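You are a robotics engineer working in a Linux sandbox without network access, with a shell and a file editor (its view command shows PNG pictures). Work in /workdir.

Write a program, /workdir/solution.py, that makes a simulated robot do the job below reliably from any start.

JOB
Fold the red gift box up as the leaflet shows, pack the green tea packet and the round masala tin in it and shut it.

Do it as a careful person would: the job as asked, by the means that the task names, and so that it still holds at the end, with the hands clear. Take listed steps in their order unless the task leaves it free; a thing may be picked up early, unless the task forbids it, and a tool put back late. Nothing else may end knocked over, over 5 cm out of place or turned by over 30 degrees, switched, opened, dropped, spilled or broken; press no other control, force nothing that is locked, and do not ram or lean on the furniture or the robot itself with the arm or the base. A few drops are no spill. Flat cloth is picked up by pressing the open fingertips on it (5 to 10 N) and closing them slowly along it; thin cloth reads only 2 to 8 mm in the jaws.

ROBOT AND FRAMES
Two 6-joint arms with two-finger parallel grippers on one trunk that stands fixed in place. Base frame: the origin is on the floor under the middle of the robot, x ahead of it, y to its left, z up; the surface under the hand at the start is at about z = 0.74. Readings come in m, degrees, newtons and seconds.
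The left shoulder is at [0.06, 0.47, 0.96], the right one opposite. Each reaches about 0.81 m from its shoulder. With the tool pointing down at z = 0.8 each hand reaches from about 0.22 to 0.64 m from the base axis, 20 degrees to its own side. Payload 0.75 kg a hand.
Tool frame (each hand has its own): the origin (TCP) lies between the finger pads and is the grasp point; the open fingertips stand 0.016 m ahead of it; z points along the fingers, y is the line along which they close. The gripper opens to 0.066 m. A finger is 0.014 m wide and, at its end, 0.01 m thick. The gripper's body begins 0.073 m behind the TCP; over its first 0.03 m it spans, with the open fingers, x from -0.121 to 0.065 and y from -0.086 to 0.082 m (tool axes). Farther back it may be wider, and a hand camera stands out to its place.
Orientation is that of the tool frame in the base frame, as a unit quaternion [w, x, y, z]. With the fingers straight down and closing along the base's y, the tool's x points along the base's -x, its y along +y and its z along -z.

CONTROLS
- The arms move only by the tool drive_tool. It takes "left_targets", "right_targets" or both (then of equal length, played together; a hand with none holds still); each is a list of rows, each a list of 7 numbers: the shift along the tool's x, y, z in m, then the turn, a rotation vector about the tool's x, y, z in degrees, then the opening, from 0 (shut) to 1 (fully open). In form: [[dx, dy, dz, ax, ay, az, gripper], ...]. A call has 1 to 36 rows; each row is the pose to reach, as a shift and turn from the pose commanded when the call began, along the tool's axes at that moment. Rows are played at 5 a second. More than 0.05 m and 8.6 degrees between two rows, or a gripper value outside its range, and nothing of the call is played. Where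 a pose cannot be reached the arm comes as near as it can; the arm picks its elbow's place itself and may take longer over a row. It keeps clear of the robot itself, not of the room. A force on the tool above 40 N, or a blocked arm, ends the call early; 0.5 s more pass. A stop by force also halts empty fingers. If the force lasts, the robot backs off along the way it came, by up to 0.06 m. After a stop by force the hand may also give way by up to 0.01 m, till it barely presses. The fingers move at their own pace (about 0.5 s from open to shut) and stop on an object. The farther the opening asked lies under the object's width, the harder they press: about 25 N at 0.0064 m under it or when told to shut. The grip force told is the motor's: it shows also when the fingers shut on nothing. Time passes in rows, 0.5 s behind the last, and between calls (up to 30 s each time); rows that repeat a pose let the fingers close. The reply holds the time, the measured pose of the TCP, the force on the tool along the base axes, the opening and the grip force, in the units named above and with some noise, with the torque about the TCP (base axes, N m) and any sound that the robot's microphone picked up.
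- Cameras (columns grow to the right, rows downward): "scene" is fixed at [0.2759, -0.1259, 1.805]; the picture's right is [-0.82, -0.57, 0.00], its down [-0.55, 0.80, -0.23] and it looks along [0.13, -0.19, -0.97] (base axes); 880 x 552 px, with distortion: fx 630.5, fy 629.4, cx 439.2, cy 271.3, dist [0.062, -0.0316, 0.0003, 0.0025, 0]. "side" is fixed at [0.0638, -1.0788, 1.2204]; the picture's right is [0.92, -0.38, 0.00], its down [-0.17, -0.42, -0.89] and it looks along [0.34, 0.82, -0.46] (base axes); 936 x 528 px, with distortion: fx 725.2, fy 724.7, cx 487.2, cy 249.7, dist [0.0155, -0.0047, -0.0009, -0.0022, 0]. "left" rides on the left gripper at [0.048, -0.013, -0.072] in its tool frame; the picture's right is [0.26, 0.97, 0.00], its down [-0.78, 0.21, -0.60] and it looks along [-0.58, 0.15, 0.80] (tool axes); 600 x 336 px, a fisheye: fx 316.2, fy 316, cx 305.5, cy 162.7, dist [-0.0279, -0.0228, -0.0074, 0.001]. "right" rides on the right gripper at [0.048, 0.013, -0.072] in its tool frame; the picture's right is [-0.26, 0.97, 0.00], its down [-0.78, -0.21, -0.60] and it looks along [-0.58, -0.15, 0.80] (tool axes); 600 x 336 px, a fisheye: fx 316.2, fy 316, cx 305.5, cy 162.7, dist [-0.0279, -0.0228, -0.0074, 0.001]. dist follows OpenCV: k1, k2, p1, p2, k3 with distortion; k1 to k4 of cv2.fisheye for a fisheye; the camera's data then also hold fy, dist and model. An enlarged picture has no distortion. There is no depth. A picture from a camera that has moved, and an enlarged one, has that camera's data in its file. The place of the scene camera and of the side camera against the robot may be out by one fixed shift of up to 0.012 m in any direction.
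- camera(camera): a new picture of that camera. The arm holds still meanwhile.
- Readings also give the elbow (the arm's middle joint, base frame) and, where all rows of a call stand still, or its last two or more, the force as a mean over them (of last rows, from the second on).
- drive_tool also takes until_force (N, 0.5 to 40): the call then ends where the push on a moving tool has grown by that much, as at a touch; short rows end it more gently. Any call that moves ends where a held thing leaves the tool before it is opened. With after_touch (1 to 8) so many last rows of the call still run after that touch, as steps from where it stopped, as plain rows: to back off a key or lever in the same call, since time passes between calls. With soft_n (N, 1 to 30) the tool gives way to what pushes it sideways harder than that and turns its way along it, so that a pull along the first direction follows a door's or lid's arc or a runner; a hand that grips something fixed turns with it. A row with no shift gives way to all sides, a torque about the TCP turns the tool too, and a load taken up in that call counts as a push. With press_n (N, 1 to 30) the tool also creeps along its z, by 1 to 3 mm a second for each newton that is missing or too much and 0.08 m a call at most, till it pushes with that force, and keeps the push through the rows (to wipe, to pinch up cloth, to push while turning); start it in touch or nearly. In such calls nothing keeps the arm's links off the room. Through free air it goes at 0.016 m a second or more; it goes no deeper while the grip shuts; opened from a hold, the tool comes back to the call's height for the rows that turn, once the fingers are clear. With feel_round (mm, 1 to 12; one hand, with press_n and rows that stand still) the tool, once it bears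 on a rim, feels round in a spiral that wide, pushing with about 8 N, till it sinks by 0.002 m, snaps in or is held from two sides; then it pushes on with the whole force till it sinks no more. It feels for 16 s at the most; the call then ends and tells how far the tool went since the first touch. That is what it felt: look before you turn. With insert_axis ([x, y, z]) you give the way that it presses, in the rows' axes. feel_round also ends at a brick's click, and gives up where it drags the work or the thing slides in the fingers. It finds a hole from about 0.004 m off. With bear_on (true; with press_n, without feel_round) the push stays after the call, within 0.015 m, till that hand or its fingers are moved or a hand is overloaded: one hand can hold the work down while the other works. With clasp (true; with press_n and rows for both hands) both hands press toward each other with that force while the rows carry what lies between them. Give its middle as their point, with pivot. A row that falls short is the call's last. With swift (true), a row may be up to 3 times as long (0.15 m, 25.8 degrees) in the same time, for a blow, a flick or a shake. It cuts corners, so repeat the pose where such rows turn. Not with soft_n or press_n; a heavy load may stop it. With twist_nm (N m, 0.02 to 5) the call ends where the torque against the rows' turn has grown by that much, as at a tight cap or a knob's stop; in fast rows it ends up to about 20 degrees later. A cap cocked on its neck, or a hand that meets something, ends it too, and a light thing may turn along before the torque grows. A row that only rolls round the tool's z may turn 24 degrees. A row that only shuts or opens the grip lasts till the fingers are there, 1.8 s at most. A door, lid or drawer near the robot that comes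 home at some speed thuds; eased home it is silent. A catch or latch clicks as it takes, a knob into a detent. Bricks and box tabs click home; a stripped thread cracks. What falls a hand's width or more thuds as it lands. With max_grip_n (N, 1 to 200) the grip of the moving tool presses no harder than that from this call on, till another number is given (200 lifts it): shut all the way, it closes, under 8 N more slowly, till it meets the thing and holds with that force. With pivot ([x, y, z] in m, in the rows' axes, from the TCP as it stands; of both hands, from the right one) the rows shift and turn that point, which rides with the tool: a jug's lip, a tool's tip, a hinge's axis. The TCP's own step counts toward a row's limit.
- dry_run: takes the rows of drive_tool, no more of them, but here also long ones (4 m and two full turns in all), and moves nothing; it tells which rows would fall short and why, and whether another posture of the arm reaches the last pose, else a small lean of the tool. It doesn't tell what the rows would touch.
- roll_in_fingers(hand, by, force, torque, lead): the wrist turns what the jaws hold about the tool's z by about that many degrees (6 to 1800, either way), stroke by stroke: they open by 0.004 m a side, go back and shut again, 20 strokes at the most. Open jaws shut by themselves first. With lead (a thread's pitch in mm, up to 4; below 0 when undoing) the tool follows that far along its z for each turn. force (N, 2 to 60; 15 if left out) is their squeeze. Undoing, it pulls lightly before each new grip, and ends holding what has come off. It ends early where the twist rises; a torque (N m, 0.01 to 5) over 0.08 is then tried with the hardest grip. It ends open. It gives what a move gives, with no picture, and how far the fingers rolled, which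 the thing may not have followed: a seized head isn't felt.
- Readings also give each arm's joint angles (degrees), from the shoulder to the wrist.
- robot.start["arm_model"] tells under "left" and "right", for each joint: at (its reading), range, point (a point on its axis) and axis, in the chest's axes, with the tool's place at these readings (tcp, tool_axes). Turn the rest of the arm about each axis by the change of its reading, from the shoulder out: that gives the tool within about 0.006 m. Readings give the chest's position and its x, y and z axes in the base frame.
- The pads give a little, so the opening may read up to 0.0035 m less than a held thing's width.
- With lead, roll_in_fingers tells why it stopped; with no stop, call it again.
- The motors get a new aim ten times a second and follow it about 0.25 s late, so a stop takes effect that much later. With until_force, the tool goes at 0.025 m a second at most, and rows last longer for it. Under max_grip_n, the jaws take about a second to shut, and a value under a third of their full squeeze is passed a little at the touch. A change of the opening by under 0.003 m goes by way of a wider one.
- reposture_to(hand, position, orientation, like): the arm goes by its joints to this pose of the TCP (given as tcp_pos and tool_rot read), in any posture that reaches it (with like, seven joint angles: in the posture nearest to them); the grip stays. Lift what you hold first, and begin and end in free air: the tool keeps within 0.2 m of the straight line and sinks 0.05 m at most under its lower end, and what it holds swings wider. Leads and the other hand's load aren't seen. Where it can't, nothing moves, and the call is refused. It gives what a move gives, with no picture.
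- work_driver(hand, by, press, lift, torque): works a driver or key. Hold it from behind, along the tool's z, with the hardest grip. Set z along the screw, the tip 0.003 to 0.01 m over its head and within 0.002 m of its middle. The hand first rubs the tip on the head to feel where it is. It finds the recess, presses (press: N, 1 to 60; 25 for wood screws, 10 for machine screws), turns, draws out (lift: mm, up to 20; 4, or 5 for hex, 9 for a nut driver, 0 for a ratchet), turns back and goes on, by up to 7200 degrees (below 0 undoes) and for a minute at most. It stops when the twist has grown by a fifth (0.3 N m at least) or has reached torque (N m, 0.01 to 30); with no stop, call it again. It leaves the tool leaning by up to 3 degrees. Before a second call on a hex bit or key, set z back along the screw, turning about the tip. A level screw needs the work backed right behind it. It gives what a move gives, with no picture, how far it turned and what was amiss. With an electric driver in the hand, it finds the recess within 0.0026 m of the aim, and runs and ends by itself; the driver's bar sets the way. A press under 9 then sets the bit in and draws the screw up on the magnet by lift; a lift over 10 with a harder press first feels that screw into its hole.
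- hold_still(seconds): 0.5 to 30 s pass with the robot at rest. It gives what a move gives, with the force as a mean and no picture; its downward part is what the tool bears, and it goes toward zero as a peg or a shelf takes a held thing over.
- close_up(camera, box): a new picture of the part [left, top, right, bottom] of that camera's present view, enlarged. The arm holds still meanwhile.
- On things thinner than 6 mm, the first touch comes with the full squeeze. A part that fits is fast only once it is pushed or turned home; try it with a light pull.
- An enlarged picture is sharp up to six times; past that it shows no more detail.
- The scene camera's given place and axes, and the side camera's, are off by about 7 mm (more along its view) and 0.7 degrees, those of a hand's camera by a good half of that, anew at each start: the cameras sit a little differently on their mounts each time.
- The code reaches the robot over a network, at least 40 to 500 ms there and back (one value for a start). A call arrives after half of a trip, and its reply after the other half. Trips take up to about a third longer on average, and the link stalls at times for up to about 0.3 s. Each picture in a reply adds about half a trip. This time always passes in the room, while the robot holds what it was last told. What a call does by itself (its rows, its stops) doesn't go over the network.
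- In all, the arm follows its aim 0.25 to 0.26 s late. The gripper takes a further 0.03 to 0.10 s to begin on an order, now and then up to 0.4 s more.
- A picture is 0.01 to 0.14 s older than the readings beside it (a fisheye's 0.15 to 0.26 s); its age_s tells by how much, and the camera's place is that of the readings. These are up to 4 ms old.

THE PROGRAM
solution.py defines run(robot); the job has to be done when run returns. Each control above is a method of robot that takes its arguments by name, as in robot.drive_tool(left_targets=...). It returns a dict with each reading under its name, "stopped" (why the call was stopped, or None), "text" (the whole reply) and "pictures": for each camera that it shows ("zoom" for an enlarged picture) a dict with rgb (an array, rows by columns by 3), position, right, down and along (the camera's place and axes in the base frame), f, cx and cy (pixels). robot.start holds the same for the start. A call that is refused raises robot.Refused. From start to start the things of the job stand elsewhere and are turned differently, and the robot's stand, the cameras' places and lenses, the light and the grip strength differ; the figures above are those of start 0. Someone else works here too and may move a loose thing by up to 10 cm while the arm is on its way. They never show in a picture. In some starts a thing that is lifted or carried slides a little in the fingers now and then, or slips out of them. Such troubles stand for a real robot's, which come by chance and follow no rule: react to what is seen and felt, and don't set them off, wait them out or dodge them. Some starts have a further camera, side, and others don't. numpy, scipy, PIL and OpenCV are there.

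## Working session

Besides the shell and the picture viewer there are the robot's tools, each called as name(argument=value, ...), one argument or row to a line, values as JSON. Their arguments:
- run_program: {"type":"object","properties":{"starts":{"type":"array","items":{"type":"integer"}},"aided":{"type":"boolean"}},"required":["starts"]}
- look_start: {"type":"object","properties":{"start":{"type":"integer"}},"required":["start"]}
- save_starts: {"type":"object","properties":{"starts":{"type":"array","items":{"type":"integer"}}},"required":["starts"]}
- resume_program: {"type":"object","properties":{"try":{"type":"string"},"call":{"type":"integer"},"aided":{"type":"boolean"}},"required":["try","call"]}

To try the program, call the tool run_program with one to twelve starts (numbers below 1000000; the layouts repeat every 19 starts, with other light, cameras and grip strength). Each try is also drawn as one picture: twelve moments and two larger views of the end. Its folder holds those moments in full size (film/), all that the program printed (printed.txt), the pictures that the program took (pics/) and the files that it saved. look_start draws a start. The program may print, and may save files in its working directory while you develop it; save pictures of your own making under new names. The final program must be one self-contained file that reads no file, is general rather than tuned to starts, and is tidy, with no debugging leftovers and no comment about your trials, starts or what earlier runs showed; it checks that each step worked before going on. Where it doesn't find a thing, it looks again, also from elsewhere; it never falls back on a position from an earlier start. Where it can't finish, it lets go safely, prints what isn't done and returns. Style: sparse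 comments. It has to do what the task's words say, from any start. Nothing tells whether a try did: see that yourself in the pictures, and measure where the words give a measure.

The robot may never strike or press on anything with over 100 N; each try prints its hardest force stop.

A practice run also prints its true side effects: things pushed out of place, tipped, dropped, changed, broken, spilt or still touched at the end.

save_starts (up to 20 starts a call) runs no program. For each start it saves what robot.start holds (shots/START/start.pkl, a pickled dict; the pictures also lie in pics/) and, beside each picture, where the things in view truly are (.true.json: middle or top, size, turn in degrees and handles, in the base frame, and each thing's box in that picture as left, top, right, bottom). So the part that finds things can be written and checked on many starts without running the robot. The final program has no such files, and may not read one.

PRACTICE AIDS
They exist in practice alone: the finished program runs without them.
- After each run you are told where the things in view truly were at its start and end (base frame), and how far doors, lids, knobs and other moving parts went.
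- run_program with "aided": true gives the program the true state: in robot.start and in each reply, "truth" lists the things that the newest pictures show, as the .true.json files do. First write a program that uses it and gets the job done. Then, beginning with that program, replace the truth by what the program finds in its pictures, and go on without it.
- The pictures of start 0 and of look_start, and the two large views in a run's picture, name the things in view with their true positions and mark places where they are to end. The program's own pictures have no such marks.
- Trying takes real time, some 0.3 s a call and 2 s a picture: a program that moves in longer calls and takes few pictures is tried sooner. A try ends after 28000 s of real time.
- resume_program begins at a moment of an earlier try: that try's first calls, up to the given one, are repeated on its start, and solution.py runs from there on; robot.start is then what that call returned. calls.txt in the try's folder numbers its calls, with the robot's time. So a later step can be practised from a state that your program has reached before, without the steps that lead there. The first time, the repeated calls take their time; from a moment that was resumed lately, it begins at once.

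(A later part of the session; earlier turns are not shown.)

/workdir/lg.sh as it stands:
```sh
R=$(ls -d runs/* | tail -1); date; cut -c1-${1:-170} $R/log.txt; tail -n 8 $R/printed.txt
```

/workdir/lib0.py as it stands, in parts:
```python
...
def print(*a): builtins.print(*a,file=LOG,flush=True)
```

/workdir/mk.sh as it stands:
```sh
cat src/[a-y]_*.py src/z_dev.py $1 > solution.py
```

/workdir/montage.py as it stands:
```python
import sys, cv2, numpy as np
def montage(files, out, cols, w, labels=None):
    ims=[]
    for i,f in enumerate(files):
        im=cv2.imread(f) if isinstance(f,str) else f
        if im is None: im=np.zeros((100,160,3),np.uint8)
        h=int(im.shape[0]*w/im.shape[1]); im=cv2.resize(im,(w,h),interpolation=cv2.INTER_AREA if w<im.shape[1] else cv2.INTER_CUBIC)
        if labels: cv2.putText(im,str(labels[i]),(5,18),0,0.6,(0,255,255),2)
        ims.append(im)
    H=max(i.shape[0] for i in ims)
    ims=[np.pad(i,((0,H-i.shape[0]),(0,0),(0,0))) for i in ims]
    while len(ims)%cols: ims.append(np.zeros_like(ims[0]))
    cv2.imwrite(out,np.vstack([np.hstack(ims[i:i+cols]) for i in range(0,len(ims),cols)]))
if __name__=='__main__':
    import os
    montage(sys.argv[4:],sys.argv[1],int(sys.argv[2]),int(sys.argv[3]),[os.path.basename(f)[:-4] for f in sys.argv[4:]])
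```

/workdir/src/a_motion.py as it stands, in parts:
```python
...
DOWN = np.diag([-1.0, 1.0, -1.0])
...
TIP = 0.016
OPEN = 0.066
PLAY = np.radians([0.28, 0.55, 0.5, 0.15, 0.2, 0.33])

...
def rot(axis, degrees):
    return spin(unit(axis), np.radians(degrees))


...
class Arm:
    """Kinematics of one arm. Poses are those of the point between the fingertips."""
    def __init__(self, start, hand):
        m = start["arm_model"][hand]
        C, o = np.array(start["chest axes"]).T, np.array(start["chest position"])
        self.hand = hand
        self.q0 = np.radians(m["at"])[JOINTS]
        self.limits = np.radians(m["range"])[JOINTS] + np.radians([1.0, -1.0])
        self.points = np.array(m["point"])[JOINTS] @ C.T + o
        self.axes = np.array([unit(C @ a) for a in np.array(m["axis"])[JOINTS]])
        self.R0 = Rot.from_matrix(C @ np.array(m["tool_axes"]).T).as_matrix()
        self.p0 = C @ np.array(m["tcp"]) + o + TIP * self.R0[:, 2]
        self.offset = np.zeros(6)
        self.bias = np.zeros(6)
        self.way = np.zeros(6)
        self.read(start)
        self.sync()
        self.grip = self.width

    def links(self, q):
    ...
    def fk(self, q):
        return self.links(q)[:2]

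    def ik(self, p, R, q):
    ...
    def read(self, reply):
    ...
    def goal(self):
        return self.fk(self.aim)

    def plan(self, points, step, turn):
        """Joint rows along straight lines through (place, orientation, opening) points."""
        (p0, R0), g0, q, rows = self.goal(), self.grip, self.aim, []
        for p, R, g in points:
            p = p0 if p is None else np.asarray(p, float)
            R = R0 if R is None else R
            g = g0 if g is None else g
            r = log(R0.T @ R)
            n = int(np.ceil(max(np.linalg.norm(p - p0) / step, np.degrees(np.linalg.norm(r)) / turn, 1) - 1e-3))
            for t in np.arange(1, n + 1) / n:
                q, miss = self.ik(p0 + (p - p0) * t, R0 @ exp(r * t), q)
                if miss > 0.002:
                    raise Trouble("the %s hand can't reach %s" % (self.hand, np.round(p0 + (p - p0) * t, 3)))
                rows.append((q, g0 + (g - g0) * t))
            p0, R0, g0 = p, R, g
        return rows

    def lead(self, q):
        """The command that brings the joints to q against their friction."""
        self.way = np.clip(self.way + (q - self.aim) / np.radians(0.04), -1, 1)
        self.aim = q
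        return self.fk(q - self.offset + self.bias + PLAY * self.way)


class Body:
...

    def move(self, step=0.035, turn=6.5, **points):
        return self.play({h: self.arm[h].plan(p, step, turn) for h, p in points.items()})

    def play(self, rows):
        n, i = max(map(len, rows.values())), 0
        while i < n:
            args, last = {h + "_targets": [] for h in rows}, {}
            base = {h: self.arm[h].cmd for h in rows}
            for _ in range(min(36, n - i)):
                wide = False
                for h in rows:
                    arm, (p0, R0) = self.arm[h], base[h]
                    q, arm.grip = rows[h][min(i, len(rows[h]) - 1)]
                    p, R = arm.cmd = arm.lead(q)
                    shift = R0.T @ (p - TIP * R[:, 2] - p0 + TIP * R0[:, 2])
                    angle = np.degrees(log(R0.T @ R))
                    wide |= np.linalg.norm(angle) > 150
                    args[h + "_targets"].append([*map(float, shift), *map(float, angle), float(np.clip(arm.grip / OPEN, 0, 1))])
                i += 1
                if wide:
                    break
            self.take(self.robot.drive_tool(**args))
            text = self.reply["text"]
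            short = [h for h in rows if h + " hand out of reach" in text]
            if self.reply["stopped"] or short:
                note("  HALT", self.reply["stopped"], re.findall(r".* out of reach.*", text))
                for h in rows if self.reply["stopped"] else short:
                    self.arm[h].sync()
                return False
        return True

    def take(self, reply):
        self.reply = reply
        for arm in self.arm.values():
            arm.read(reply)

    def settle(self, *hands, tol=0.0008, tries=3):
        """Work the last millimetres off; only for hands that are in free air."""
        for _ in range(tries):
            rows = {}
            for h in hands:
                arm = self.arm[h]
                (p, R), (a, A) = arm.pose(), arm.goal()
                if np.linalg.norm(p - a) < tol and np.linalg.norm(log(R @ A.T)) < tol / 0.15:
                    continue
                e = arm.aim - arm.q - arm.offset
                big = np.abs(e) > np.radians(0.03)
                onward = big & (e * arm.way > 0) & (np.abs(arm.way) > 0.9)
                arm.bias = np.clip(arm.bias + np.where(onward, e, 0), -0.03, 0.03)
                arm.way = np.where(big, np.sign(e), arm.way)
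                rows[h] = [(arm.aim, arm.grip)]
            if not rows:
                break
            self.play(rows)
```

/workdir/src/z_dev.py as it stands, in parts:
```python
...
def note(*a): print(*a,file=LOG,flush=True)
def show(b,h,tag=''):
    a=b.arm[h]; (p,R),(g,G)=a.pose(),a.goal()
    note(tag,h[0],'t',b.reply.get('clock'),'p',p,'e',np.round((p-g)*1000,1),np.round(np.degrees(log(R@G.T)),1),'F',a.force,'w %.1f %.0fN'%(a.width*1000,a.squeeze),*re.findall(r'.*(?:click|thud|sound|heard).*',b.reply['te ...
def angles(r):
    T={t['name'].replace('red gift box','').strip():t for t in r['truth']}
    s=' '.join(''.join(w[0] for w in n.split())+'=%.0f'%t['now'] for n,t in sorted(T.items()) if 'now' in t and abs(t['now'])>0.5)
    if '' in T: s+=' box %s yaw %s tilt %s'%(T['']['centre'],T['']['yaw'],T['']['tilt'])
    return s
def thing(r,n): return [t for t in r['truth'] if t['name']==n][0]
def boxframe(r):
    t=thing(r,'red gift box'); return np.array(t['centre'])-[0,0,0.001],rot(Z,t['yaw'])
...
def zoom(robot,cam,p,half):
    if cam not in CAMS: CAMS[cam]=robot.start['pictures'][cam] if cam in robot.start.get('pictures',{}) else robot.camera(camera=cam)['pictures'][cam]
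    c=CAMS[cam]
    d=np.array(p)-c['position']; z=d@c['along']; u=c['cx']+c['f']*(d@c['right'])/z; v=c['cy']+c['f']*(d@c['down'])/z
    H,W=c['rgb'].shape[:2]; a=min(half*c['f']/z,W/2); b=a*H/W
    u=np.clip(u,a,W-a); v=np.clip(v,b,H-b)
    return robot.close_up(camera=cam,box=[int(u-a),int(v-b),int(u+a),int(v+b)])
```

```bash
cd /workdir; sh lg.sh; R=$(ls -d runs/* | tail -1); python3 montage.py v/a.png 3 500 $(ls $R/pics/0*zoom.png | head -6)
```

```text
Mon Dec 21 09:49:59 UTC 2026
 r t 4.2 p [ 0.2986 -0.1775  0.7663] e [ 0.6 -0.5  0.3] [ 0.1 -0.1 -0.2] F [0.  0.7 2. ] w 66.0 0N
   jerr [-0.11 -0.1   0.09 -0.04 -0.1   0.08] [-1.      1.      1.      0.8371 -1.     -0.7571] [0. 0. 0. 0. 0. 0.]
 r t 5.1 p [ 0.2983 -0.1767  0.7656] e [ 0.3  0.3 -0.4] [-0.2  0.4  0. ] F [-3.2 -4.4  1.8] w 66.0 0N
   jerr [-0.1   0.32 -0.5   0.24  0.63 -0.28] [ 1.  1. -1.  1.  1. -1.] [0.  0.1 0.  0.  0.  0. ]
 r t 6.0 p [ 0.299  -0.1772  0.7648] e [ 1.  -0.2 -1.2] [-0.1 -0.1 -0.2] F [ 3.9  5.  -3.1] w 66.0 0N
   jerr [-0.07  0.25 -0.13 -0.19 -0.09  0.24] [ 1. -1.  1. -1. -1.  1.] [0.1 0.1 0.  0.  0.  0. ]
[10, 0, 0] r t 7.1 p [ 0.3076 -0.1775  0.7657] e [-0.4 -0.5 -0.3] [-0.2  0.1  0.5] F [-3.4 -4.1  3. ] w 66.0 0N
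   jerr [ 0.06  0.07 -0.06 -0.17  0.22 -0.32] [-1.  1. -1. -1.  1. -1.] [0.1 0.1 0.  0.  0.  0. ]
[-10, 0, 0] r t 8.2 p [ 0.2978 -0.1765  0.7642] e [-0.2  0.5 -1.8] [-0.3 -0.1 -0.2] F [ 3.9  3.9 -3.7] w 66.0 0N
   jerr [ 0.19  0.37 -0.18 -0.34 -0.03  0.6 ] [ 1.     -1.      1.     -0.9882 -1.      1.    ] [0.1 0.1 0.  0.  0.  0. ]
[0, 10, 0] r t 9.3 p [ 0.2985 -0.1677  0.7657] e [ 0.5 -0.7 -0.3] [-0.1 -0.2 -0.1] F [-2.8 -5.3  0.8] w 66.0 0N
   jerr [ 0.01 -0.02  0.11 -0.34 -0.15  0.4 ] [ 1.      1.     -1.     -0.9474  1.      1.    ] [0.1 0.1 0.  0.  0.  0. ]
[0, -10, 0] r t 10.4 p [ 0.2983 -0.1754  0.7642] e [ 0.3  1.6 -1.8] [-0.2 -0.2  0.5] F [ 3.6  5.8 -2.6] w 66.0 0N
   jerr [ 0.25  0.46 -0.36 -0.36 -0.06  0.03] [-1.     -1.      1.     -0.9884 -1.     -1.    ] [0.1 0.1 0.  0.  0.  0. ]
[0, 0, 10] r t 11.5 p [ 0.2981 -0.1758  0.7749] e [ 0.1  1.2 -1.1] [-0.2 -0.1  0.4] F [-0.5 -0.9 -4.1] w 66.0 0N
   jerr [ 0.22  0.36 -0.36 -0.29  0.15 -0.01] [-1.    -1.    -1.    -0.956  1.    -1.   ] [0.1 0.1 0.  0.  0.  0. ]
[0, 0, -10] r t 12.6 p [ 0.2974 -0.1766  0.7653] e [-0.6  0.4 -0.7] [-0.1 -0.1  0.5] F [-0.5  0.9  2.3] w 66.0 0N
   jerr [ 0.18  0.11 -0.   -0.2  -0.08 -0.16] [-1.      1.      1.     -0.9884 -1.     -0.9551] [0.1 0.1 0.  0.  0.  0. ]
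 r t 14.1 p [ 0.2981 -0.1768  0.7516] e [ 0.1  0.2 -0.4] [-0.2 -0.   0.5] F [0.4 0.8 2. ] w 66.0 0N
 r t 15.4 p [ 0.2992 -0.1765  0.7485] e [1.2 0.5 5.5] [-0.  -0.2  0.3] F [-3.4 -3.9 17.1] w 65.4 0N
down  box [0.385, -0.131, 0.747] yaw -90.0 tilt 0
 r t 17.6 p [ 0.2993 -0.1742  0.7482] e [7.3 2.8 5.2] [ 0.8 -1.1 -0.2] F [5.9 4.1 2.9] w 53.8 3N
closed  box [0.385, -0.13, 0.747] yaw -90.0 tilt 0
 r t 19.5 p [ 0.2977 -0.1736  0.754 ] e [5.3 3.4 4.6] [ 0.9 -0.9  0.2] F [-3.8 -4.5  9.5] w 52.9 0N
lean 10  box [0.383, -0.13, 0.747] yaw -90.0 tilt 0
 r t 21.5 p [ 0.3004 -0.1731  0.7633] e [5.4 3.9 4.8] [ 0.8 -0.6 -0. ] F [-3.5 -2.8 10. ] w 52.4 0N
lean 25  box [0.383, -0.13, 0.747] yaw -90.0 tilt 0
 r t 24.0 p [ 0.3063 -0.173   0.7742] e [4.3 4.  5.1] [ 1.  -0.5 -0.2] F [-2.9 -2.9  8.1] w 52.3 0N
lean 45  box [0.382, -0.131, 0.747] yaw -90.0 tilt 0
open fw=1 box [0.382, -0.13, 0.747] yaw -90.0 tilt 0
away fw=1 box [0.382, -0.131, 0.747] yaw -90.0 tilt 0
```

View /workdir/v/a.png

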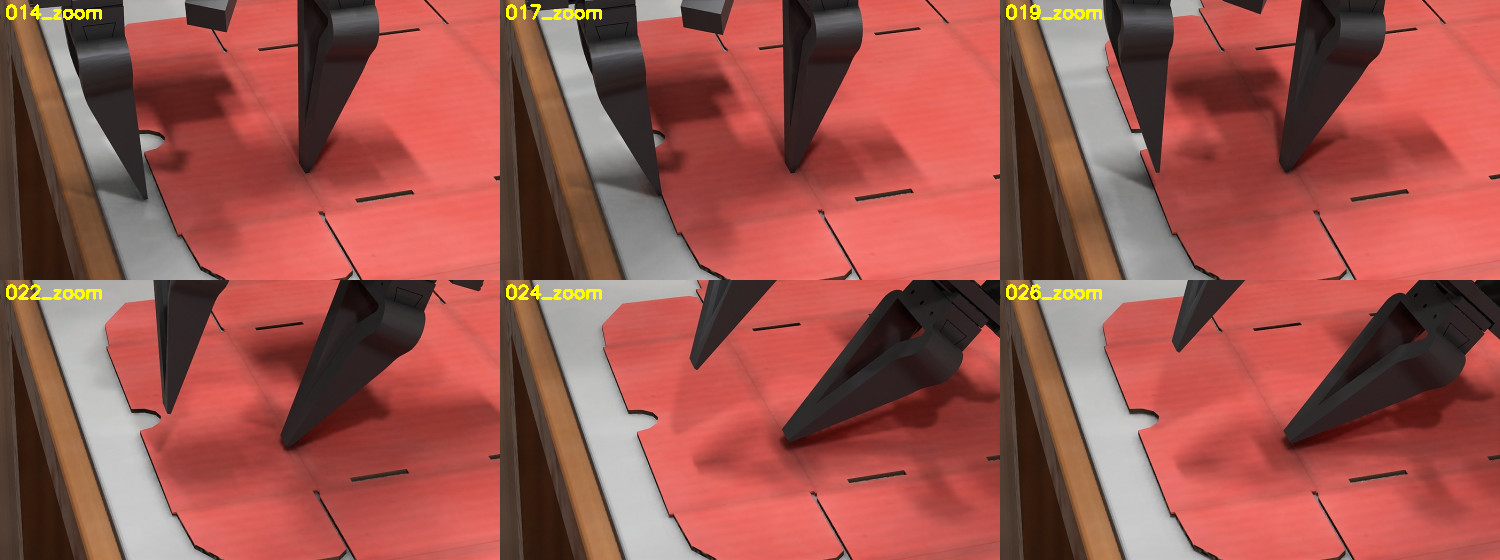

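```bash
cd /workdir; cat > e5.py <<'E'
def run(robot):
    b=Body(robot); c,B=boxframe(robot.start); a=b.arm['right']
    a.offset=np.radians([-0.1,-0.4,0.2,1.2,-0.7,-2.3])
    W=lambda x,y,z: c+B@np.array([x,y,z])/1000
    def look(tag):
        r=zoom(robot,'side',W(45,-90,10),0.06); note(tag,angles(r)); return r
    for t0 in (-1.7,-3.5,0):
        R=rot(Y,t0)@rot(Z,90)@DOWN
        b.move(right=[(W(45,-83,80),R,OPEN),(W(45,-83,20),R,OPEN)],step=0.02)
        b.move(right=[(W(45,-83,-3),R,OPEN)],step=0.004); show(b,'right')
        b.move(right=[(W(45,-92,-3),R,0.046)],step=0.001); show(b,'right'); look('closed')
        piv=W(45,-92+23+10,2); p0=a.goal()[0]+0.004*Z
        for ang in (6,15):
            S=rot(Y,ang)
            b.move(right=[(piv+S@(p0-piv)-0.004*Z,S@R,None)],step=0.002,turn=1.5); show(b,'right'); r=look('lean %d'%ang)
        if thing(r,'red gift box front wall')['now']>5: break
        b.move(right=[(a.goal()[0]+0.03*Z,None,None)],step=0.01)
        c,B=boxframe(look('away'))
    else: return
    for ang in (30,45):
        S=rot(Y,ang)
        b.move(right=[(piv+S@(p0-piv)-0.004*Z,S@R,None)],step=0.004,turn=3); show(b,'right'); r=look('lean %d'%ang)
    b.move(right=[(None,None,OPEN)]); look('open')
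    b.move(right=[(a.goal()[0]+0.06*Z,None,None)],step=0.01); look('away')
E
sh mk.sh e5.py
```

```text
(no output)
```

run_program(
  starts=[16],
  aided=true,
)

```text
start 16: the program ran to its end; ended at 40 s after 30 calls; force stops 0; side effects: none; picture: runs/009_start16/film.png
truly, at the start (base frame, m): red gift box middle [0.384, -0.132, 0.747], turned -90.0 degrees; green tea packet middle [0.448, 0.246, 0.754], turned 20.0 degrees; red gift box inside top [0.388, -0.132, 0.748], turned -90.0 degrees; round masala tin middle [0.346, 0.259, 0.754], turned 31.0 degrees; red gift box front wall middle [0.299, -0.132, 0.747], turned to 0.0 degrees (shut 90.0, open 0.0); red gift box right front ear middle [0.301, -0.24, 0.747], turned to -0.0 degrees (shut 90.0, open 0.0); red gift box left front ear middle [0.301, -0.024, 0.747], turned to -0.0 degrees (shut 90.0, open 0.0); red gift box left inner wall middle [0.384, 0.045, 0.747], turned to -0.0 degrees (shut 90.0, open 0.0); red gift box right outer wall middle [0.384, -0.247, 0.747], turned to 0.0 degrees (shut 90.0, open 0.0); red gift box left outer wall middle [0.384, -0.017, 0.747], turned to 0.0 degrees (shut 90.0, open 0.0); grey work board middle [0.457, -0.132, 0.743], turned -90.0 degrees; red gift box back wall middle [0.469, -0.132, 0.747], turned to -0.0 degrees (shut 90.0, open 0.0); red gift box left wall top middle [0.384, 0.014, 0.747], turned to -0.0 degrees (shut 90.0, open 0.0); red gift box right wall top middle [0.384, -0.278, 0.747], turned to -0.0 degrees (shut 90.0, open 0.0); red gift box right back ear middle [0.467, -0.24, 0.747], turned to 0.0 degrees (shut 90.0, open 0.0); red gift box left back ear middle [0.467, -0.024, 0.747], turned to 0.0 degrees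 (shut 90.0, open 0.0)
truly, at the end (base frame, m): red gift box middle [0.387, -0.132, 0.747], turned -90.0 degrees; green tea packet middle [0.448, 0.246, 0.754], turned 19.0 degrees; red gift box inside top [0.391, -0.132, 0.748], turned -90.0 degrees; round masala tin middle [0.347, 0.259, 0.754], turned 31.0 degrees; red gift box front wall middle [0.302, -0.132, 0.747], turned to 0.0 degrees (shut 90.0, open 0.0); red gift box right front ear middle [0.303, -0.24, 0.747], turned to 0.1 degrees (shut 90.0, open 0.0); red gift box right outer wall middle [0.386, -0.247, 0.747], turned to 0.2 degrees (shut 90.0, open 0.0); red gift box right wall top middle [0.386, -0.278, 0.747], turned to 0.1 degrees (shut 90.0, open 0.0); red gift box left front ear middle [0.304, -0.024, 0.747], turned to 0.0 degrees (shut 90.0, open 0.0); red gift box right inner wall middle [0.386, -0.309, 0.747], turned to 0.1 degrees (shut 90.0, open 0.0); grey work board middle [0.458, -0.132, 0.743], turned -90.0 degrees; red gift box back wall middle [0.472, -0.133, 0.747], turned to -0.1 degrees (shut 90.0, open 0.0); red gift box left outer wall middle [0.388, -0.017, 0.747], turned to 0.0 degrees (shut 90.0, open 0.0); red gift box right back ear middle [0.47, -0.241, 0.747], turned to 0.0 degrees (shut 90.0, open 0.0); red gift box left wall top middle [0.388, 0.014, 0.747], turned to 0.0 degrees (shut 90.0, open 0.0); red gift box left back ear middle [0.471, -0.025, 0.747], turned to 0.0 degrees (shut 90.0, open 0.0)
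truly, parts that move: red gift box front wall turns from 90 (shut) to 0 (open) degrees: 0 at the start, 0 to 0.1 on the way, 0 at the end; red gift box right front ear turns from 90 (shut) to 0 (open) degrees: -0 at the start, -0 to 0.1 on the way, 0.1 at the end; red gift box left front ear turns from 90 (shut) to 0 (open) degrees: -0 at the start, -0 to -0 on the way, 0 at the end; red gift box left inner wall turns from 90 (shut) to 0 (open) degrees: -0 at the start, -0 to -0 on the way, -0 at the end; red gift box right outer wall turns from 90 (shut) to 0 (open) degrees: 0 at the start, 0 to 0.2 on the way, 0.2 at the end; red gift box left outer wall turns from 90 (shut) to 0 (open) degrees: 0 at the start, 0 to 0 on the way, 0 at the end; red gift box back wall turns from 90 (shut) to 0 (open) degrees: -0 at the start, -0.1 to -0 on the way, -0.1 at the end; red gift box left wall top turns from 90 (shut) to 0 (open) degrees: -0 at the start, -0 to -0 on the way, 0 at the end
```

```bash
cd /workdir; sh lg.sh; R=$(ls -d runs/* | tail -1); python3 montage.py v/a.png 4 400 $(ls $R/pics/0*zoom.png | head -12)
```

```text
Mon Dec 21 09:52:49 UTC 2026
 r t 6.1 p [ 0.3018 -0.1774  0.748 ] e [ 0.8 -0.4  5. ] [ 0.1 -0.1 -0.4] F [-1.4 -1.9 16.7] w 66.0 0N
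 r t 9.1 p [ 0.296  -0.1738  0.7484] e [4.  3.2 5.4] [ 0.8 -0.7 -0. ] F [1.5 2.3 1. ] w 46.1 0N
closed  box [0.386, -0.131, 0.747] yaw -90.0 tilt 0
 r t 11.0 p [ 0.294  -0.1736  0.751 ] e [2.  3.4 4.5] [ 0.5 -0.3  0.2] F [-3.9 -3.8  6.9] w 45.8 0N
lean 6  box [0.385, -0.131, 0.747] yaw -90.0 tilt 0
 r t 13.2 p [ 0.2946 -0.1733  0.7556] e [1.8 3.7 4. ] [ 0.5 -0.5  0.2] F [-4.  -3.9  7.3] w 45.7 0N
lean 15  box [0.385, -0.131, 0.747] yaw -90.0 tilt 0
away  box [0.385, -0.132, 0.747] yaw -90.0 tilt 0
 r t 18.9 p [ 0.3027 -0.1767  0.7494] e [0.7 0.3 6.4] [-0.1 -0.4 -0.1] F [-1.5 -5.3 19.2] w 65.8 0N
 r t 21.9 p [ 0.2957 -0.176   0.7489] e [2.7 1.  5.9] [ 0.2 -0.4  0.2] F [ 2.3 -0.1  6.1] w 45.9 0N
closed  box [0.386, -0.132, 0.747] yaw -90.0 tilt 0
 r t 23.8 p [ 0.2957 -0.1758  0.7499] e [2.7 1.2 3.4] [ 0.3 -0.6  0.1] F [-5.6 -5.1  7.8] w 45.9 0N
lean 6  box [0.386, -0.132, 0.747] yaw -90.0 tilt 0
 r t 25.9 p [ 0.2965 -0.1753  0.7545] e [2.6 1.7 3. ] [ 0.4 -0.3  0.2] F [-4.3 -4.8  7.7] w 45.5 0N
lean 15  box [0.386, -0.132, 0.747] yaw -90.0 tilt 0
away  box [0.385, -0.132, 0.747] yaw -90.0 tilt 0
 r t 31.7 p [ 0.3026 -0.1748  0.7486] e [0.6 2.3 5.6] [ 0.1 -0.4 -0.4] F [-3.1 -2.8 16.2] w 65.4 0N
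 r t 34.2 p [ 0.3003 -0.1741  0.7485] e [7.3 2.9 5.5] [ 1.1 -1.  -0.2] F [4.2 4.  1.9] w 46.5 3N
closed  box [0.389, -0.132, 0.747] yaw -90.0 tilt 0
 r t 36.0 p [ 0.2987 -0.174   0.7513] e [5.7 3.  4.9] [ 0.9 -0.9 -0.1] F [-2.4 -4.6  8.3] w 45.7 0N
lean 6  box [0.388, -0.132, 0.747] yaw -90.0 tilt 0
 r t 38.2 p [ 0.2995 -0.1737  0.7565] e [5.6 3.3 4.9] [ 0.6 -0.6 -0.1] F [-2.8 -3.7  8.5] w 45.8 0N
lean 15  box [0.388, -0.131, 0.747] yaw -90.0 tilt 0
away  box [0.387, -0.132, 0.747] yaw -90.0 tilt 0
```

View /workdir/v/a.png

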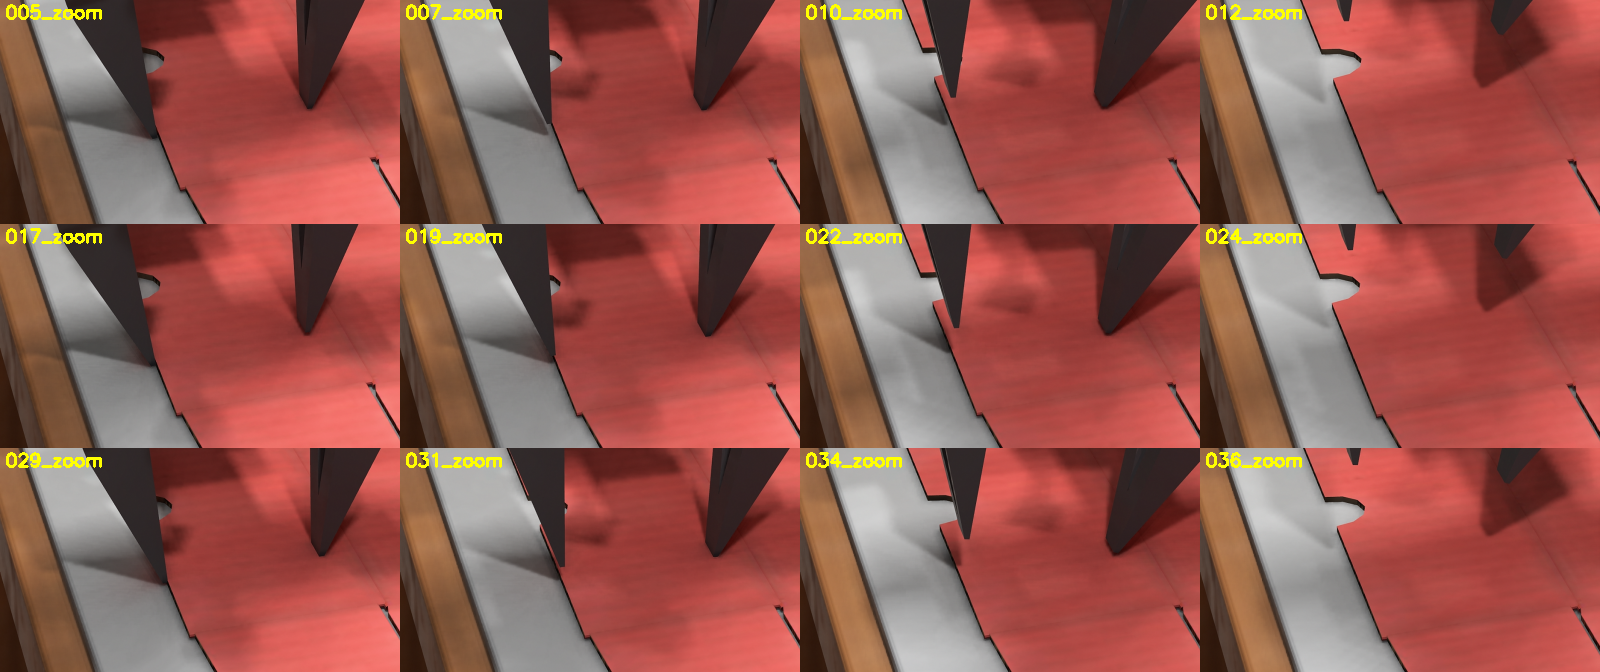

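```bash
cd /workdir; cat > an3.py <<'E'
import pickle
exec(open('src/a_motion.py').read())
np.set_printoptions(precision=2,suppress=True)
for s in (16,2):
  for h,sl in (('right',slice(0,14)),('left',slice(14,15))):
    st=pickle.load(open(f'shots/{s}/start.pkl','rb')); a=Arm(st,h); E=[];T=[]
    for d in pickle.load(open(f'runs/006_start{s}/cal.pkl','rb'))[sl]:
        if 'touch' in d['tag']: continue
        a.read(d['rd']); p,R=d['cmd']; qc,_=a.ik(p+TIP*R[:,2],R,a.q)
        t,R,P,A=a.links(a.q); t=t-TIP*R[:,2]
        T.append(np.cross(A,t-P)@a.force+A@d['rd'][h+'_wrist_torque']); E.append(a.q-qc)
    E=np.array(E);T=np.array(T)
    if len(E)>3:
        for j in range(6):
            k=np.polyfit(E[:,j],T[:,j],1); print(s,j,k,'res',np.std(T[:,j]-np.polyval(k,E[:,j])).round(2),'std',T[:,j].std().round(2))
E
python3 an3.py
```

```text
16 0 [15.79 -0.06] res 0.43 std 0.43
16 1 [-17.49   0.4 ] res 0.31 std 0.35
16 2 [188.51   0.01] res 1.25 std 2.12
16 3 [-1.58 -0.08] res 0.16 std 0.16
16 4 [-79.44   0.36] res 1.28 std 1.33
16 5 [ 3.37 -0.01] res 0.06 std 0.06
2 0 [15.98  0.1 ] res 0.41 std 0.41
2 1 [-14.12   0.46] res 0.28 std 0.31
2 2 [184.49   0.31] res 1.5 std 2.11
2 3 [ 5.75 -0.06] res 0.18 std 0.19
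2 4 [-52.89   0.34] res 1.28 std 1.29
2 5 [12.84 -0.01] res 0.06 std 0.1
```

```bash
cd /workdir; cat > an3.py <<'E'
import pickle
exec(open('src/a_motion.py').read())
np.set_printoptions(precision=2,suppress=True)
st=pickle.load(open(f'shots/14/start.pkl','rb')); a=Arm(st,'right')
for kp in ([43,265,227,10,37,10.4],[80,265,227,40,37,10]):
  for p in ([0.4236,-0.415,0.746],[0.2576,-0.1725,0.746]):
    q,_=a.ik(np.array(p),DOWN,a.q); t,R,P,A=a.links(q)
    J=np.cross(A,t-P).T; C=J@np.diag(1/np.array(kp))@J.T
    print(np.degrees(q)); print(np.linalg.inv(C)/1000); print('free C mm/N',np.diag(C)*1000, C[2]*1000)
E
python3 an3.py
```

```text
[  8.59  26.6  116.51   0.02  36.94   8.53]
[[ 0.59  0.06 -0.59]
 [ 0.06  0.22 -0.09]
 [-0.59 -0.09  2.14]]
free C mm/N [2.4  4.77 0.65] [0.65 0.1  0.65]
[ 56.4   25.36 119.03   0.07  35.63  56.3 ]
[[ 0.33  0.17 -0.34]
 [ 0.17  0.48 -0.51]
 [-0.34 -0.51  2.27]]
free C mm/N [3.87 3.03 0.62] [0.36 0.54 0.62]
[  8.59  26.6  116.51   0.02  36.94   8.53]
[[ 0.59  0.02 -0.59]
 [ 0.02  0.48 -0.09]
 [-0.59 -0.09  2.14]]
free C mm/N [2.34 2.11 0.65] [0.65 0.1  0.65]
[ 56.4   25.36 119.03   0.07  35.63  56.3 ]
[[ 0.53  0.04 -0.34]
 [ 0.04  0.56 -0.51]
 [-0.34 -0.51  2.27]]
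free C mm/N [2.1  2.25 0.62] [0.36 0.54 0.62]
```

```bash
cd /workdir; python3 - <<'E'
s=open('src/a_motion.py').read()
s=s.replace("""PLAY = np""","""STIFF = np.array([50.0, 280.0, 240.0, 30.0, 40.0, 12.0])
PLAY = np""")
s=s.replace("""        self.way = np.zeros(6)
        self.read(start)""","""        self.read(start)""")
s=s.replace("""        self.way = np.zeros(6)

    def pose""","""        self.way = np.zeros(6)
        self.push = np.zeros(3)

    def pose""")
s=s.replace('''through (place, orientation, opening) points."""
        (p0, R0), g0, q, rows = self.goal(), self.grip, self.aim, []
        for p, R, g in points:
''','''through (place, orientation, opening, push) points."""
        (p0, R0), g0, f0, q, rows = self.goal(), self.grip, self.push, self.aim, []
        for point in points:
            p, R, g, f = (*point, None, None, None)[:4]
            f = f0 if f is None else np.asarray(f, float)
''')
s=s.replace("rows.append((q, g0 + (g - g0) * t))","rows.append((q, g0 + (g - g0) * t, f0 + (f - f0) * t))").replace("p0, R0, g0 = p, R, g\n","p0, R0, g0, f0 = p, R, g, f\n")
s=s.replace("""        return self.fk(q - self.offset + self.bias + PLAY * self.way)""","""        p, _, P, axes = self.links(q)
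        give = np.cross(axes, p - P) @ self.push / STIFF
        return self.fk(q - self.offset + self.bias + PLAY * self.way + give)""")
s=s.replace("q, arm.grip = rows","q, arm.grip, arm.push = rows").replace("[(arm.aim, arm.grip)]","[(arm.aim, arm.grip, arm.push)]")
s=s.replace("def move(self, step=0.035, turn=6.5, **points):","def move(self, step=0.035, turn=6.5, limit=None, **points):").replace("for h, p in points.items()})","for h, p in points.items()}, limit)").replace("def play(self, rows):","def play(self, rows, limit=None):")
s=s.replace("            self.take(self.robot.drive_tool(**args))","            if limit:\n                args[\"max_grip_n\"] = limit\n            self.take(self.robot.drive_tool(**args))")
open('src/a_motion.py','w').write(s)
E
cat > e5.py <<'E'
def run(robot):
    b=Body(robot); c,B=boxframe(robot.start); a=b.arm['right']
    a.offset=np.radians([-0.1,-0.4,0.2,1.2,-0.7,-2.3])
    W=lambda x,y,z: c+B@np.array([x,y,z])/1000
    def look(tag):
        r=zoom(robot,'side',W(45,-90,20),0.07); note(tag,angles(r)); return r
    O=np.zeros(3)
    for mode in (0,1,2):
        R=rot(Y,-2)@rot(Z,90)@DOWN
        b.move(right=[(W(45,-84,50),R,OPEN,O),(W(45,-84,20),R,OPEN)],step=0.02)
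        b.move(right=[(W(45,-84,1),R,OPEN),(None,None,None,-8*Z)],step=0.004); show(b,'right')
        def lean(ang,w,N):
            S=rot(Y,ang); piv=W(45,-114+w+10,2)
            return (piv+S@B@np.array([0,-w/2-10,0])/1000,S@rot(Z,90)@DOWN,w/1000,-N*Z)
        if mode==0:
            b.move(right=[lean(-2,63,10),lean(-2,60,10),lean(0,58,10),lean(4,56,10),lean(10,54,10),lean(15,53,10),lean(20,52,10)])
        if mode==1:
            b.move(right=[lean(-2,62,12)[:2]+(0,-12*Z)]*6,limit=6); show(b,'right'); w=a.width*1000; look('sq')
            b.move(right=[lean(x,w,12)[:2]+(0,-12*Z) for x in (0,4,10,15,20)],limit=6)
        if mode==2:
            b.move(right=[lean(-2,63,20),lean(-2,60,20),lean(-1,57,20),lean(2,54,20),lean(8,52,20),lean(14,50,20),lean(20,49,20)],limit=200)
        show(b,'right'); r=look('mode %d'%mode)
        if thing(r,'red gift box front wall')['now']>5: break
        b.move(right=[(a.goal()[0]+0.03*Z,None,OPEN,O)],step=0.01)
        c,B=boxframe(look('away'))
    else: return
    g=a.grip
    for ang in (35,50):
        b.move(right=[lean(ang,50,10)[:2]+(g,)]); show(b,'right'); r=look('lean %d'%ang)
    b.move(right=[(None,None,OPEN)]); look('open')
    b.move(right=[(a.goal()[0]+0.06*Z,None,None,O)],step=0.01); look('away')
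E
sh mk.sh e5.py
```

```text
(no output)
```

run_program(
  starts=[16],
  aided=true,
)

```text
start 16: the program ran to its end; ended at 28 s after 20 calls; force stops 0; side effects: none; picture: runs/010_start16/film.png
truly, at the start (base frame, m): red gift box middle [0.384, -0.132, 0.747], turned -90.0 degrees; green tea packet middle [0.448, 0.246, 0.754], turned 20.0 degrees; red gift box inside top [0.388, -0.132, 0.748], turned -90.0 degrees; round masala tin middle [0.346, 0.259, 0.754], turned 31.0 degrees; red gift box front wall middle [0.299, -0.132, 0.747], turned to 0.0 degrees (shut 90.0, open 0.0); red gift box right front ear middle [0.301, -0.24, 0.747], turned to -0.0 degrees (shut 90.0, open 0.0); red gift box left front ear middle [0.301, -0.024, 0.747], turned to -0.0 degrees (shut 90.0, open 0.0); red gift box left inner wall middle [0.384, 0.045, 0.747], turned to -0.0 degrees (shut 90.0, open 0.0); red gift box right outer wall middle [0.384, -0.247, 0.747], turned to 0.0 degrees (shut 90.0, open 0.0); red gift box left outer wall middle [0.384, -0.017, 0.747], turned to 0.0 degrees (shut 90.0, open 0.0); grey work board middle [0.457, -0.132, 0.743], turned -90.0 degrees; red gift box back wall middle [0.469, -0.132, 0.747], turned to -0.0 degrees (shut 90.0, open 0.0); red gift box left wall top middle [0.384, 0.014, 0.747], turned to -0.0 degrees (shut 90.0, open 0.0); red gift box right wall top middle [0.384, -0.278, 0.747], turned to -0.0 degrees (shut 90.0, open 0.0); red gift box right back ear middle [0.467, -0.24, 0.747], turned to 0.0 degrees (shut 90.0, open 0.0); red gift box left back ear middle [0.467, -0.024, 0.747], turned to 0.0 degrees (shut 90.0, open 0.0)
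truly, at the end (base frame, m): red gift box middle [0.378, -0.131, 0.747], turned -90.0 degrees; green tea packet middle [0.448, 0.246, 0.754], turned 20.0 degrees; red gift box inside top [0.382, -0.131, 0.748], turned -90.0 degrees; round masala tin middle [0.346, 0.259, 0.754], turned 31.0 degrees; red gift box front wall middle [0.293, -0.131, 0.747], turned to 0.5 degrees (shut 90.0, open 0.0); red gift box right front ear middle [0.295, -0.239, 0.747], turned to 0.1 degrees (shut 90.0, open 0.0); red gift box right outer wall middle [0.378, -0.246, 0.747], turned to 0.1 degrees (shut 90.0, open 0.0); red gift box right wall top middle [0.378, -0.277, 0.747], turned to 0.0 degrees (shut 90.0, open 0.0); red gift box left front ear middle [0.294, -0.023, 0.747], turned to 0.0 degrees (shut 90.0, open 0.0); red gift box right inner wall middle [0.378, -0.308, 0.747], turned to 0.0 degrees (shut 90.0, open 0.0); grey work board middle [0.457, -0.132, 0.743], turned -90.0 degrees; red gift box back wall middle [0.463, -0.131, 0.747], turned to -0.0 degrees (shut 90.0, open 0.0); red gift box right back ear middle [0.462, -0.239, 0.747], turned to 0.0 degrees (shut 90.0, open 0.0); red gift box left outer wall middle [0.378, -0.016, 0.747], turned to 0.0 degrees (shut 90.0, open 0.0); red gift box left wall top middle [0.378, 0.015, 0.747], turned to -0.0 degrees (shut 90.0, open 0.0); red gift box left back ear middle [0.461, -0.023, 0.747], turned to 0.0 degrees (shut 90.0, open 0.0)
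truly, parts that move: red gift box front wall turns from 90 (shut) to 0 (open) degrees: 0 at the start, 0 to 0.5 on the way, 0.5 at the end; red gift box right front ear turns from 90 (shut) to 0 (open) degrees: -0 at the start, -0 to 0.1 on the way, 0.1 at the end; red gift box left front ear turns from 90 (shut) to 0 (open) degrees: -0 at the start, -0 to -0 on the way, 0 at the end; red gift box left inner wall turns from 90 (shut) to 0 (open) degrees: -0 at the start, -0 to -0 on the way, -0 at the end; red gift box right outer wall turns from 90 (shut) to 0 (open) degrees: 0 at the start, 0 to 0.1 on the way, 0.1 at the end; red gift box left outer wall turns from 90 (shut) to 0 (open) degrees: 0 at the start, 0 to 0.1 on the way, 0 at the end; red gift box back wall turns from 90 (shut) to 0 (open) degrees: -0 at the start, -0.1 to -0 on the way, -0 at the end; red gift box left wall top turns from 90 (shut) to 0 (open) degrees: -0 at the start, -0 to -0 on the way, -0 at the end
```

```bash
cd /workdir; sh lg.sh; R=$(ls -d runs/* | tail -1); python3 montage.py v/a.png 4 400 $(ls $R/pics/0*zoom.png | head -8)
```

```text
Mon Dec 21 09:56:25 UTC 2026
 r t 5.9 p [ 0.3007 -0.1777  0.7483] e [ 0.7 -0.7  1.3] [ 0.1 -0.1 -0.4] F [ 0.8  0.  13.5] w 66.2 0N
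 r t 8.5 p [ 0.302  -0.1761  0.7599] e [ 3.9  0.9 -0.5] [ 0.1 -0.5  0.4] F [-2.7 -4.1 11.8] w 51.8 0N
mode 0  box [0.382, -0.131, 0.747] yaw -90.0 tilt 0
away  box [0.384, -0.131, 0.747] yaw -90.0 tilt 0
 r t 14.3 p [ 0.2995 -0.1771  0.7479] e [-0.4 -1.1  0.9] [-0.2 -0.  -0. ] F [ 0.  -0.7 13.6] w 66.1 0N
 r t 16.2 p [ 0.2976 -0.1767  0.7477] e [-3.5 -0.7  1.1] [-0.6  0.6 -0. ] F [-9.  -6.8 20.3] w 61.8 6N
sq  box [0.383, -0.131, 0.747] yaw -90.0 tilt 0
 r t 18.4 p [ 0.3065 -0.1758  0.7586] e [ 3.2  0.2 -3.4] [ 0.2 -0.8  0.4] F [-2.3 -2.9  5.5] w 40.0 0N
mode 1  box [0.38, -0.131, 0.747] yaw -90.0 tilt 0
away  box [0.378, -0.131, 0.747] yaw -90.0 tilt 0
 r t 24.1 p [ 0.2942 -0.1767  0.7481] e [ 0.2 -0.7  1.1] [ 0.1 -0.2 -0.2] F [ 0.1 -2.7 15.5] w 65.6 0N
 r t 26.2 p [ 0.2956 -0.1753  0.7581] e [ 5.   0.7 -1.7] [ 0.2 -1.5  0.8] F [-4.  -2.8 17.4] w 48.8 0N
mode 2  box [0.376, -0.131, 0.747] yaw -90.0 tilt 0
away  box [0.378, -0.131, 0.747] yaw -90.0 tilt 0
```

View /workdir/v/a.png

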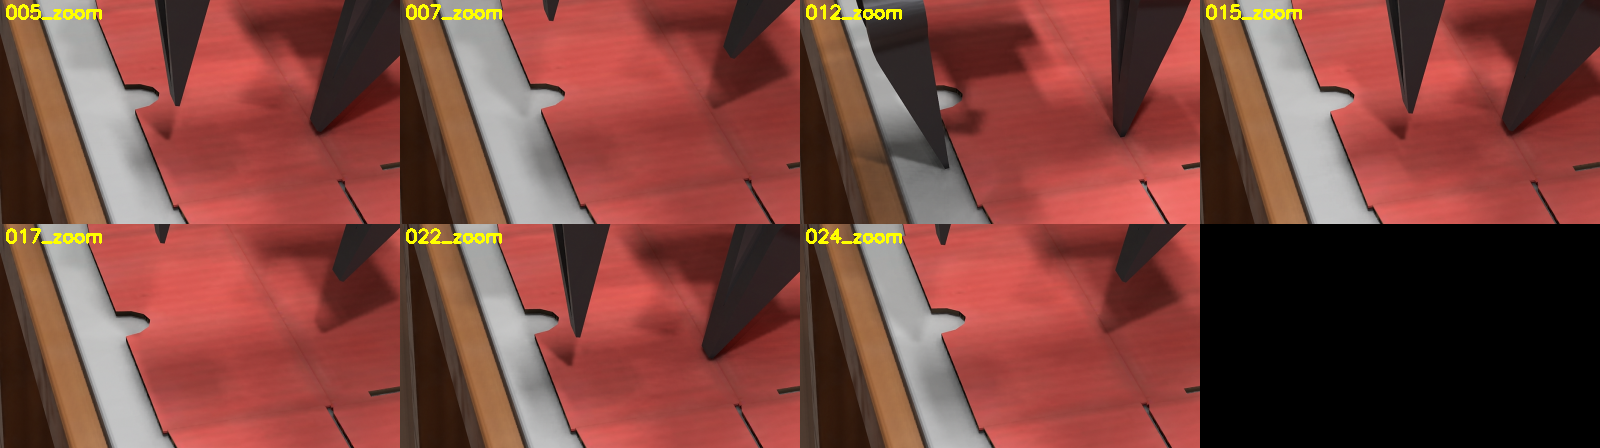

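```bash
cd /workdir; cat > e5.py <<'E'
def run(robot):
    b=Body(robot); c,B=boxframe(robot.start); a=b.arm['right']
    a.offset=np.radians([-0.1,-0.4,0.2,1.2,-0.7,-2.3])
    W=lambda x,y,z: c+B@np.array([x,y+2.5,z])/1000
    def look(tag,s=0.04):
        r=zoom(robot,'side',W(45,-110,10),s); note(tag,angles(r)); return r
    O=np.zeros(3)
    for mode in (0,1):
        R=rot(Y,-2.5)@rot(Z,90)@DOWN
        b.move(right=[(W(45,-84,50),R,OPEN,O),(W(45,-84,20),R,OPEN)],step=0.02,limit=200)
        b.move(right=[(W(45,-84,1),R,OPEN),(None,None,None,-6*Z)],step=0.004); show(b,'right'); look('down')
        def lean(ang,w,N):
            S=rot(Y,ang); piv=W(45,-114+w+10,2)
            return (piv+S@B@np.array([0,-w/2-10,0])/1000,S@rot(Z,90)@DOWN,w/1000,-N*Z)
        b.move(right=[lean(-2.5,63,6),lean(-2.5,60,6),lean(-2.5,57,8),lean(-2.5,57,14)]); show(b,'right'); look('closed')
        if mode==0:
            for x in (-1,0.5,2,6):
                b.move(right=[lean(x,57,14)[:2]+(0,-14*Z)]*3,limit=6); show(b,'right'); r=look('lean %s'%x)
        else:
            b.move(right=[lean(-1,55,14),lean(3,53,14),lean(9,51,14),lean(15,50,14)]); show(b,'right'); r=look('fast')
        if thing(r,'red gift box front wall')['now']>3: break
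        b.move(right=[(a.goal()[0]+0.03*Z,None,OPEN,O)],step=0.01)
        c,B=boxframe(look('away',.07))
    else: return
    g=a.grip
    for ang in (20,35,50):
        b.move(right=[lean(ang,52,10)[:2]+(g,)]); show(b,'right'); r=look('lean %d'%ang,.08)
    b.move(right=[(None,None,OPEN)]); look('open',.08)
    b.move(right=[(a.goal()[0]+0.06*Z,None,None,O)],step=0.01); look('away',.08)
E
sh mk.sh e5.py
```

```text
(no output)
```

run_program(
  starts=[16],
  aided=true,
)

```text
start 16: the program ran to its end; ended at 25 s after 24 calls; force stops 0; side effects: none; picture: runs/011_start16/film.png
truly, at the start (base frame, m): red gift box middle [0.384, -0.132, 0.747], turned -90.0 degrees; green tea packet middle [0.448, 0.246, 0.754], turned 20.0 degrees; red gift box inside top [0.388, -0.132, 0.748], turned -90.0 degrees; round masala tin middle [0.346, 0.259, 0.754], turned 31.0 degrees; red gift box front wall middle [0.299, -0.132, 0.747], turned to 0.0 degrees (shut 90.0, open 0.0); red gift box right front ear middle [0.301, -0.24, 0.747], turned to -0.0 degrees (shut 90.0, open 0.0); red gift box left front ear middle [0.301, -0.024, 0.747], turned to -0.0 degrees (shut 90.0, open 0.0); red gift box left inner wall middle [0.384, 0.045, 0.747], turned to -0.0 degrees (shut 90.0, open 0.0); red gift box right outer wall middle [0.384, -0.247, 0.747], turned to 0.0 degrees (shut 90.0, open 0.0); red gift box left outer wall middle [0.384, -0.017, 0.747], turned to 0.0 degrees (shut 90.0, open 0.0); grey work board middle [0.457, -0.132, 0.743], turned -90.0 degrees; red gift box back wall middle [0.469, -0.132, 0.747], turned to -0.0 degrees (shut 90.0, open 0.0); red gift box left wall top middle [0.384, 0.014, 0.747], turned to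 -0.0 degrees (shut 90.0, open 0.0); red gift box right wall top middle [0.384, -0.278, 0.747], turned to -0.0 degrees (shut 90.0, open 0.0); red gift box right back ear middle [0.467, -0.24, 0.747], turned to 0.0 degrees (shut 90.0, open 0.0); red gift box left back ear middle [0.467, -0.024, 0.747], turned to 0.0 degrees (shut 90.0, open 0.0)
truly, at the end (base frame, m): red gift box middle [0.383, -0.133, 0.747], turned -90.0 degrees; green tea packet middle [0.448, 0.246, 0.754], turned 20.0 degrees; red gift box inside top [0.387, -0.133, 0.748], turned -90.0 degrees; round masala tin middle [0.346, 0.259, 0.754], turned 31.0 degrees; red gift box front wall middle [0.298, -0.133, 0.747], turned to 0.6 degrees (shut 90.0, open 0.0); red gift box right front ear middle [0.3, -0.241, 0.747], turned to 0.1 degrees (shut 90.0, open 0.0); red gift box right outer wall middle [0.383, -0.248, 0.747], turned to 0.1 degrees (shut 90.0, open 0.0); red gift box right wall top middle [0.383, -0.279, 0.747], turned to 0.0 degrees (shut 90.0, open 0.0); red gift box left front ear middle [0.299, -0.025, 0.747], turned to 0.0 degrees (shut 90.0, open 0.0); red gift box right inner wall middle [0.383, -0.31, 0.747], turned to -0.0 degrees (shut 90.0, open 0.0); grey work board middle [0.458, -0.132, 0.743], turned -90.0 degrees; red gift box back wall middle [0.468, -0.132, 0.747], turned to -0.0 degrees (shut 90.0, open 0.0); red gift box left outer wall middle [0.382, -0.018, 0.747], turned to 0.0 degrees (shut 90.0, open 0.0); red gift box right back ear middle [0.467, -0.24, 0.747], turned to 0.0 degrees (shut 90.0, open 0.0); red gift box left wall top middle [0.382, 0.014, 0.747], turned to -0.0 degrees (shut 90.0, open 0.0); red gift box left back ear middle [0.466, -0.024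, 0.747], turned to 0.0 degrees (shut 90.0, open 0.0)
truly, parts that move: red gift box front wall turns from 90 (shut) to 0 (open) degrees: 0 at the start, 0 to 3.7 on the way, 0.6 at the end; red gift box right front ear turns from 90 (shut) to 0 (open) degrees: -0 at the start, -0 to 0.1 on the way, 0.1 at the end; red gift box left front ear turns from 90 (shut) to 0 (open) degrees: -0 at the start, -0 to -0 on the way, 0 at the end; red gift box left inner wall turns from 90 (shut) to 0 (open) degrees: -0 at the start, -0 to -0 on the way, -0 at the end; red gift box right outer wall turns from 90 (shut) to 0 (open) degrees: 0 at the start, 0 to 0.1 on the way, 0.1 at the end; red gift box left outer wall turns from 90 (shut) to 0 (open) degrees: 0 at the start, 0 to 0.1 on the way, 0 at the end; red gift box back wall turns from 90 (shut) to 0 (open) degrees: -0 at the start, -0.1 to -0 on the way, -0 at the end; red gift box left wall top turns from 90 (shut) to 0 (open) degrees: -0 at the start, -0 to -0 on the way, -0 at the end
```

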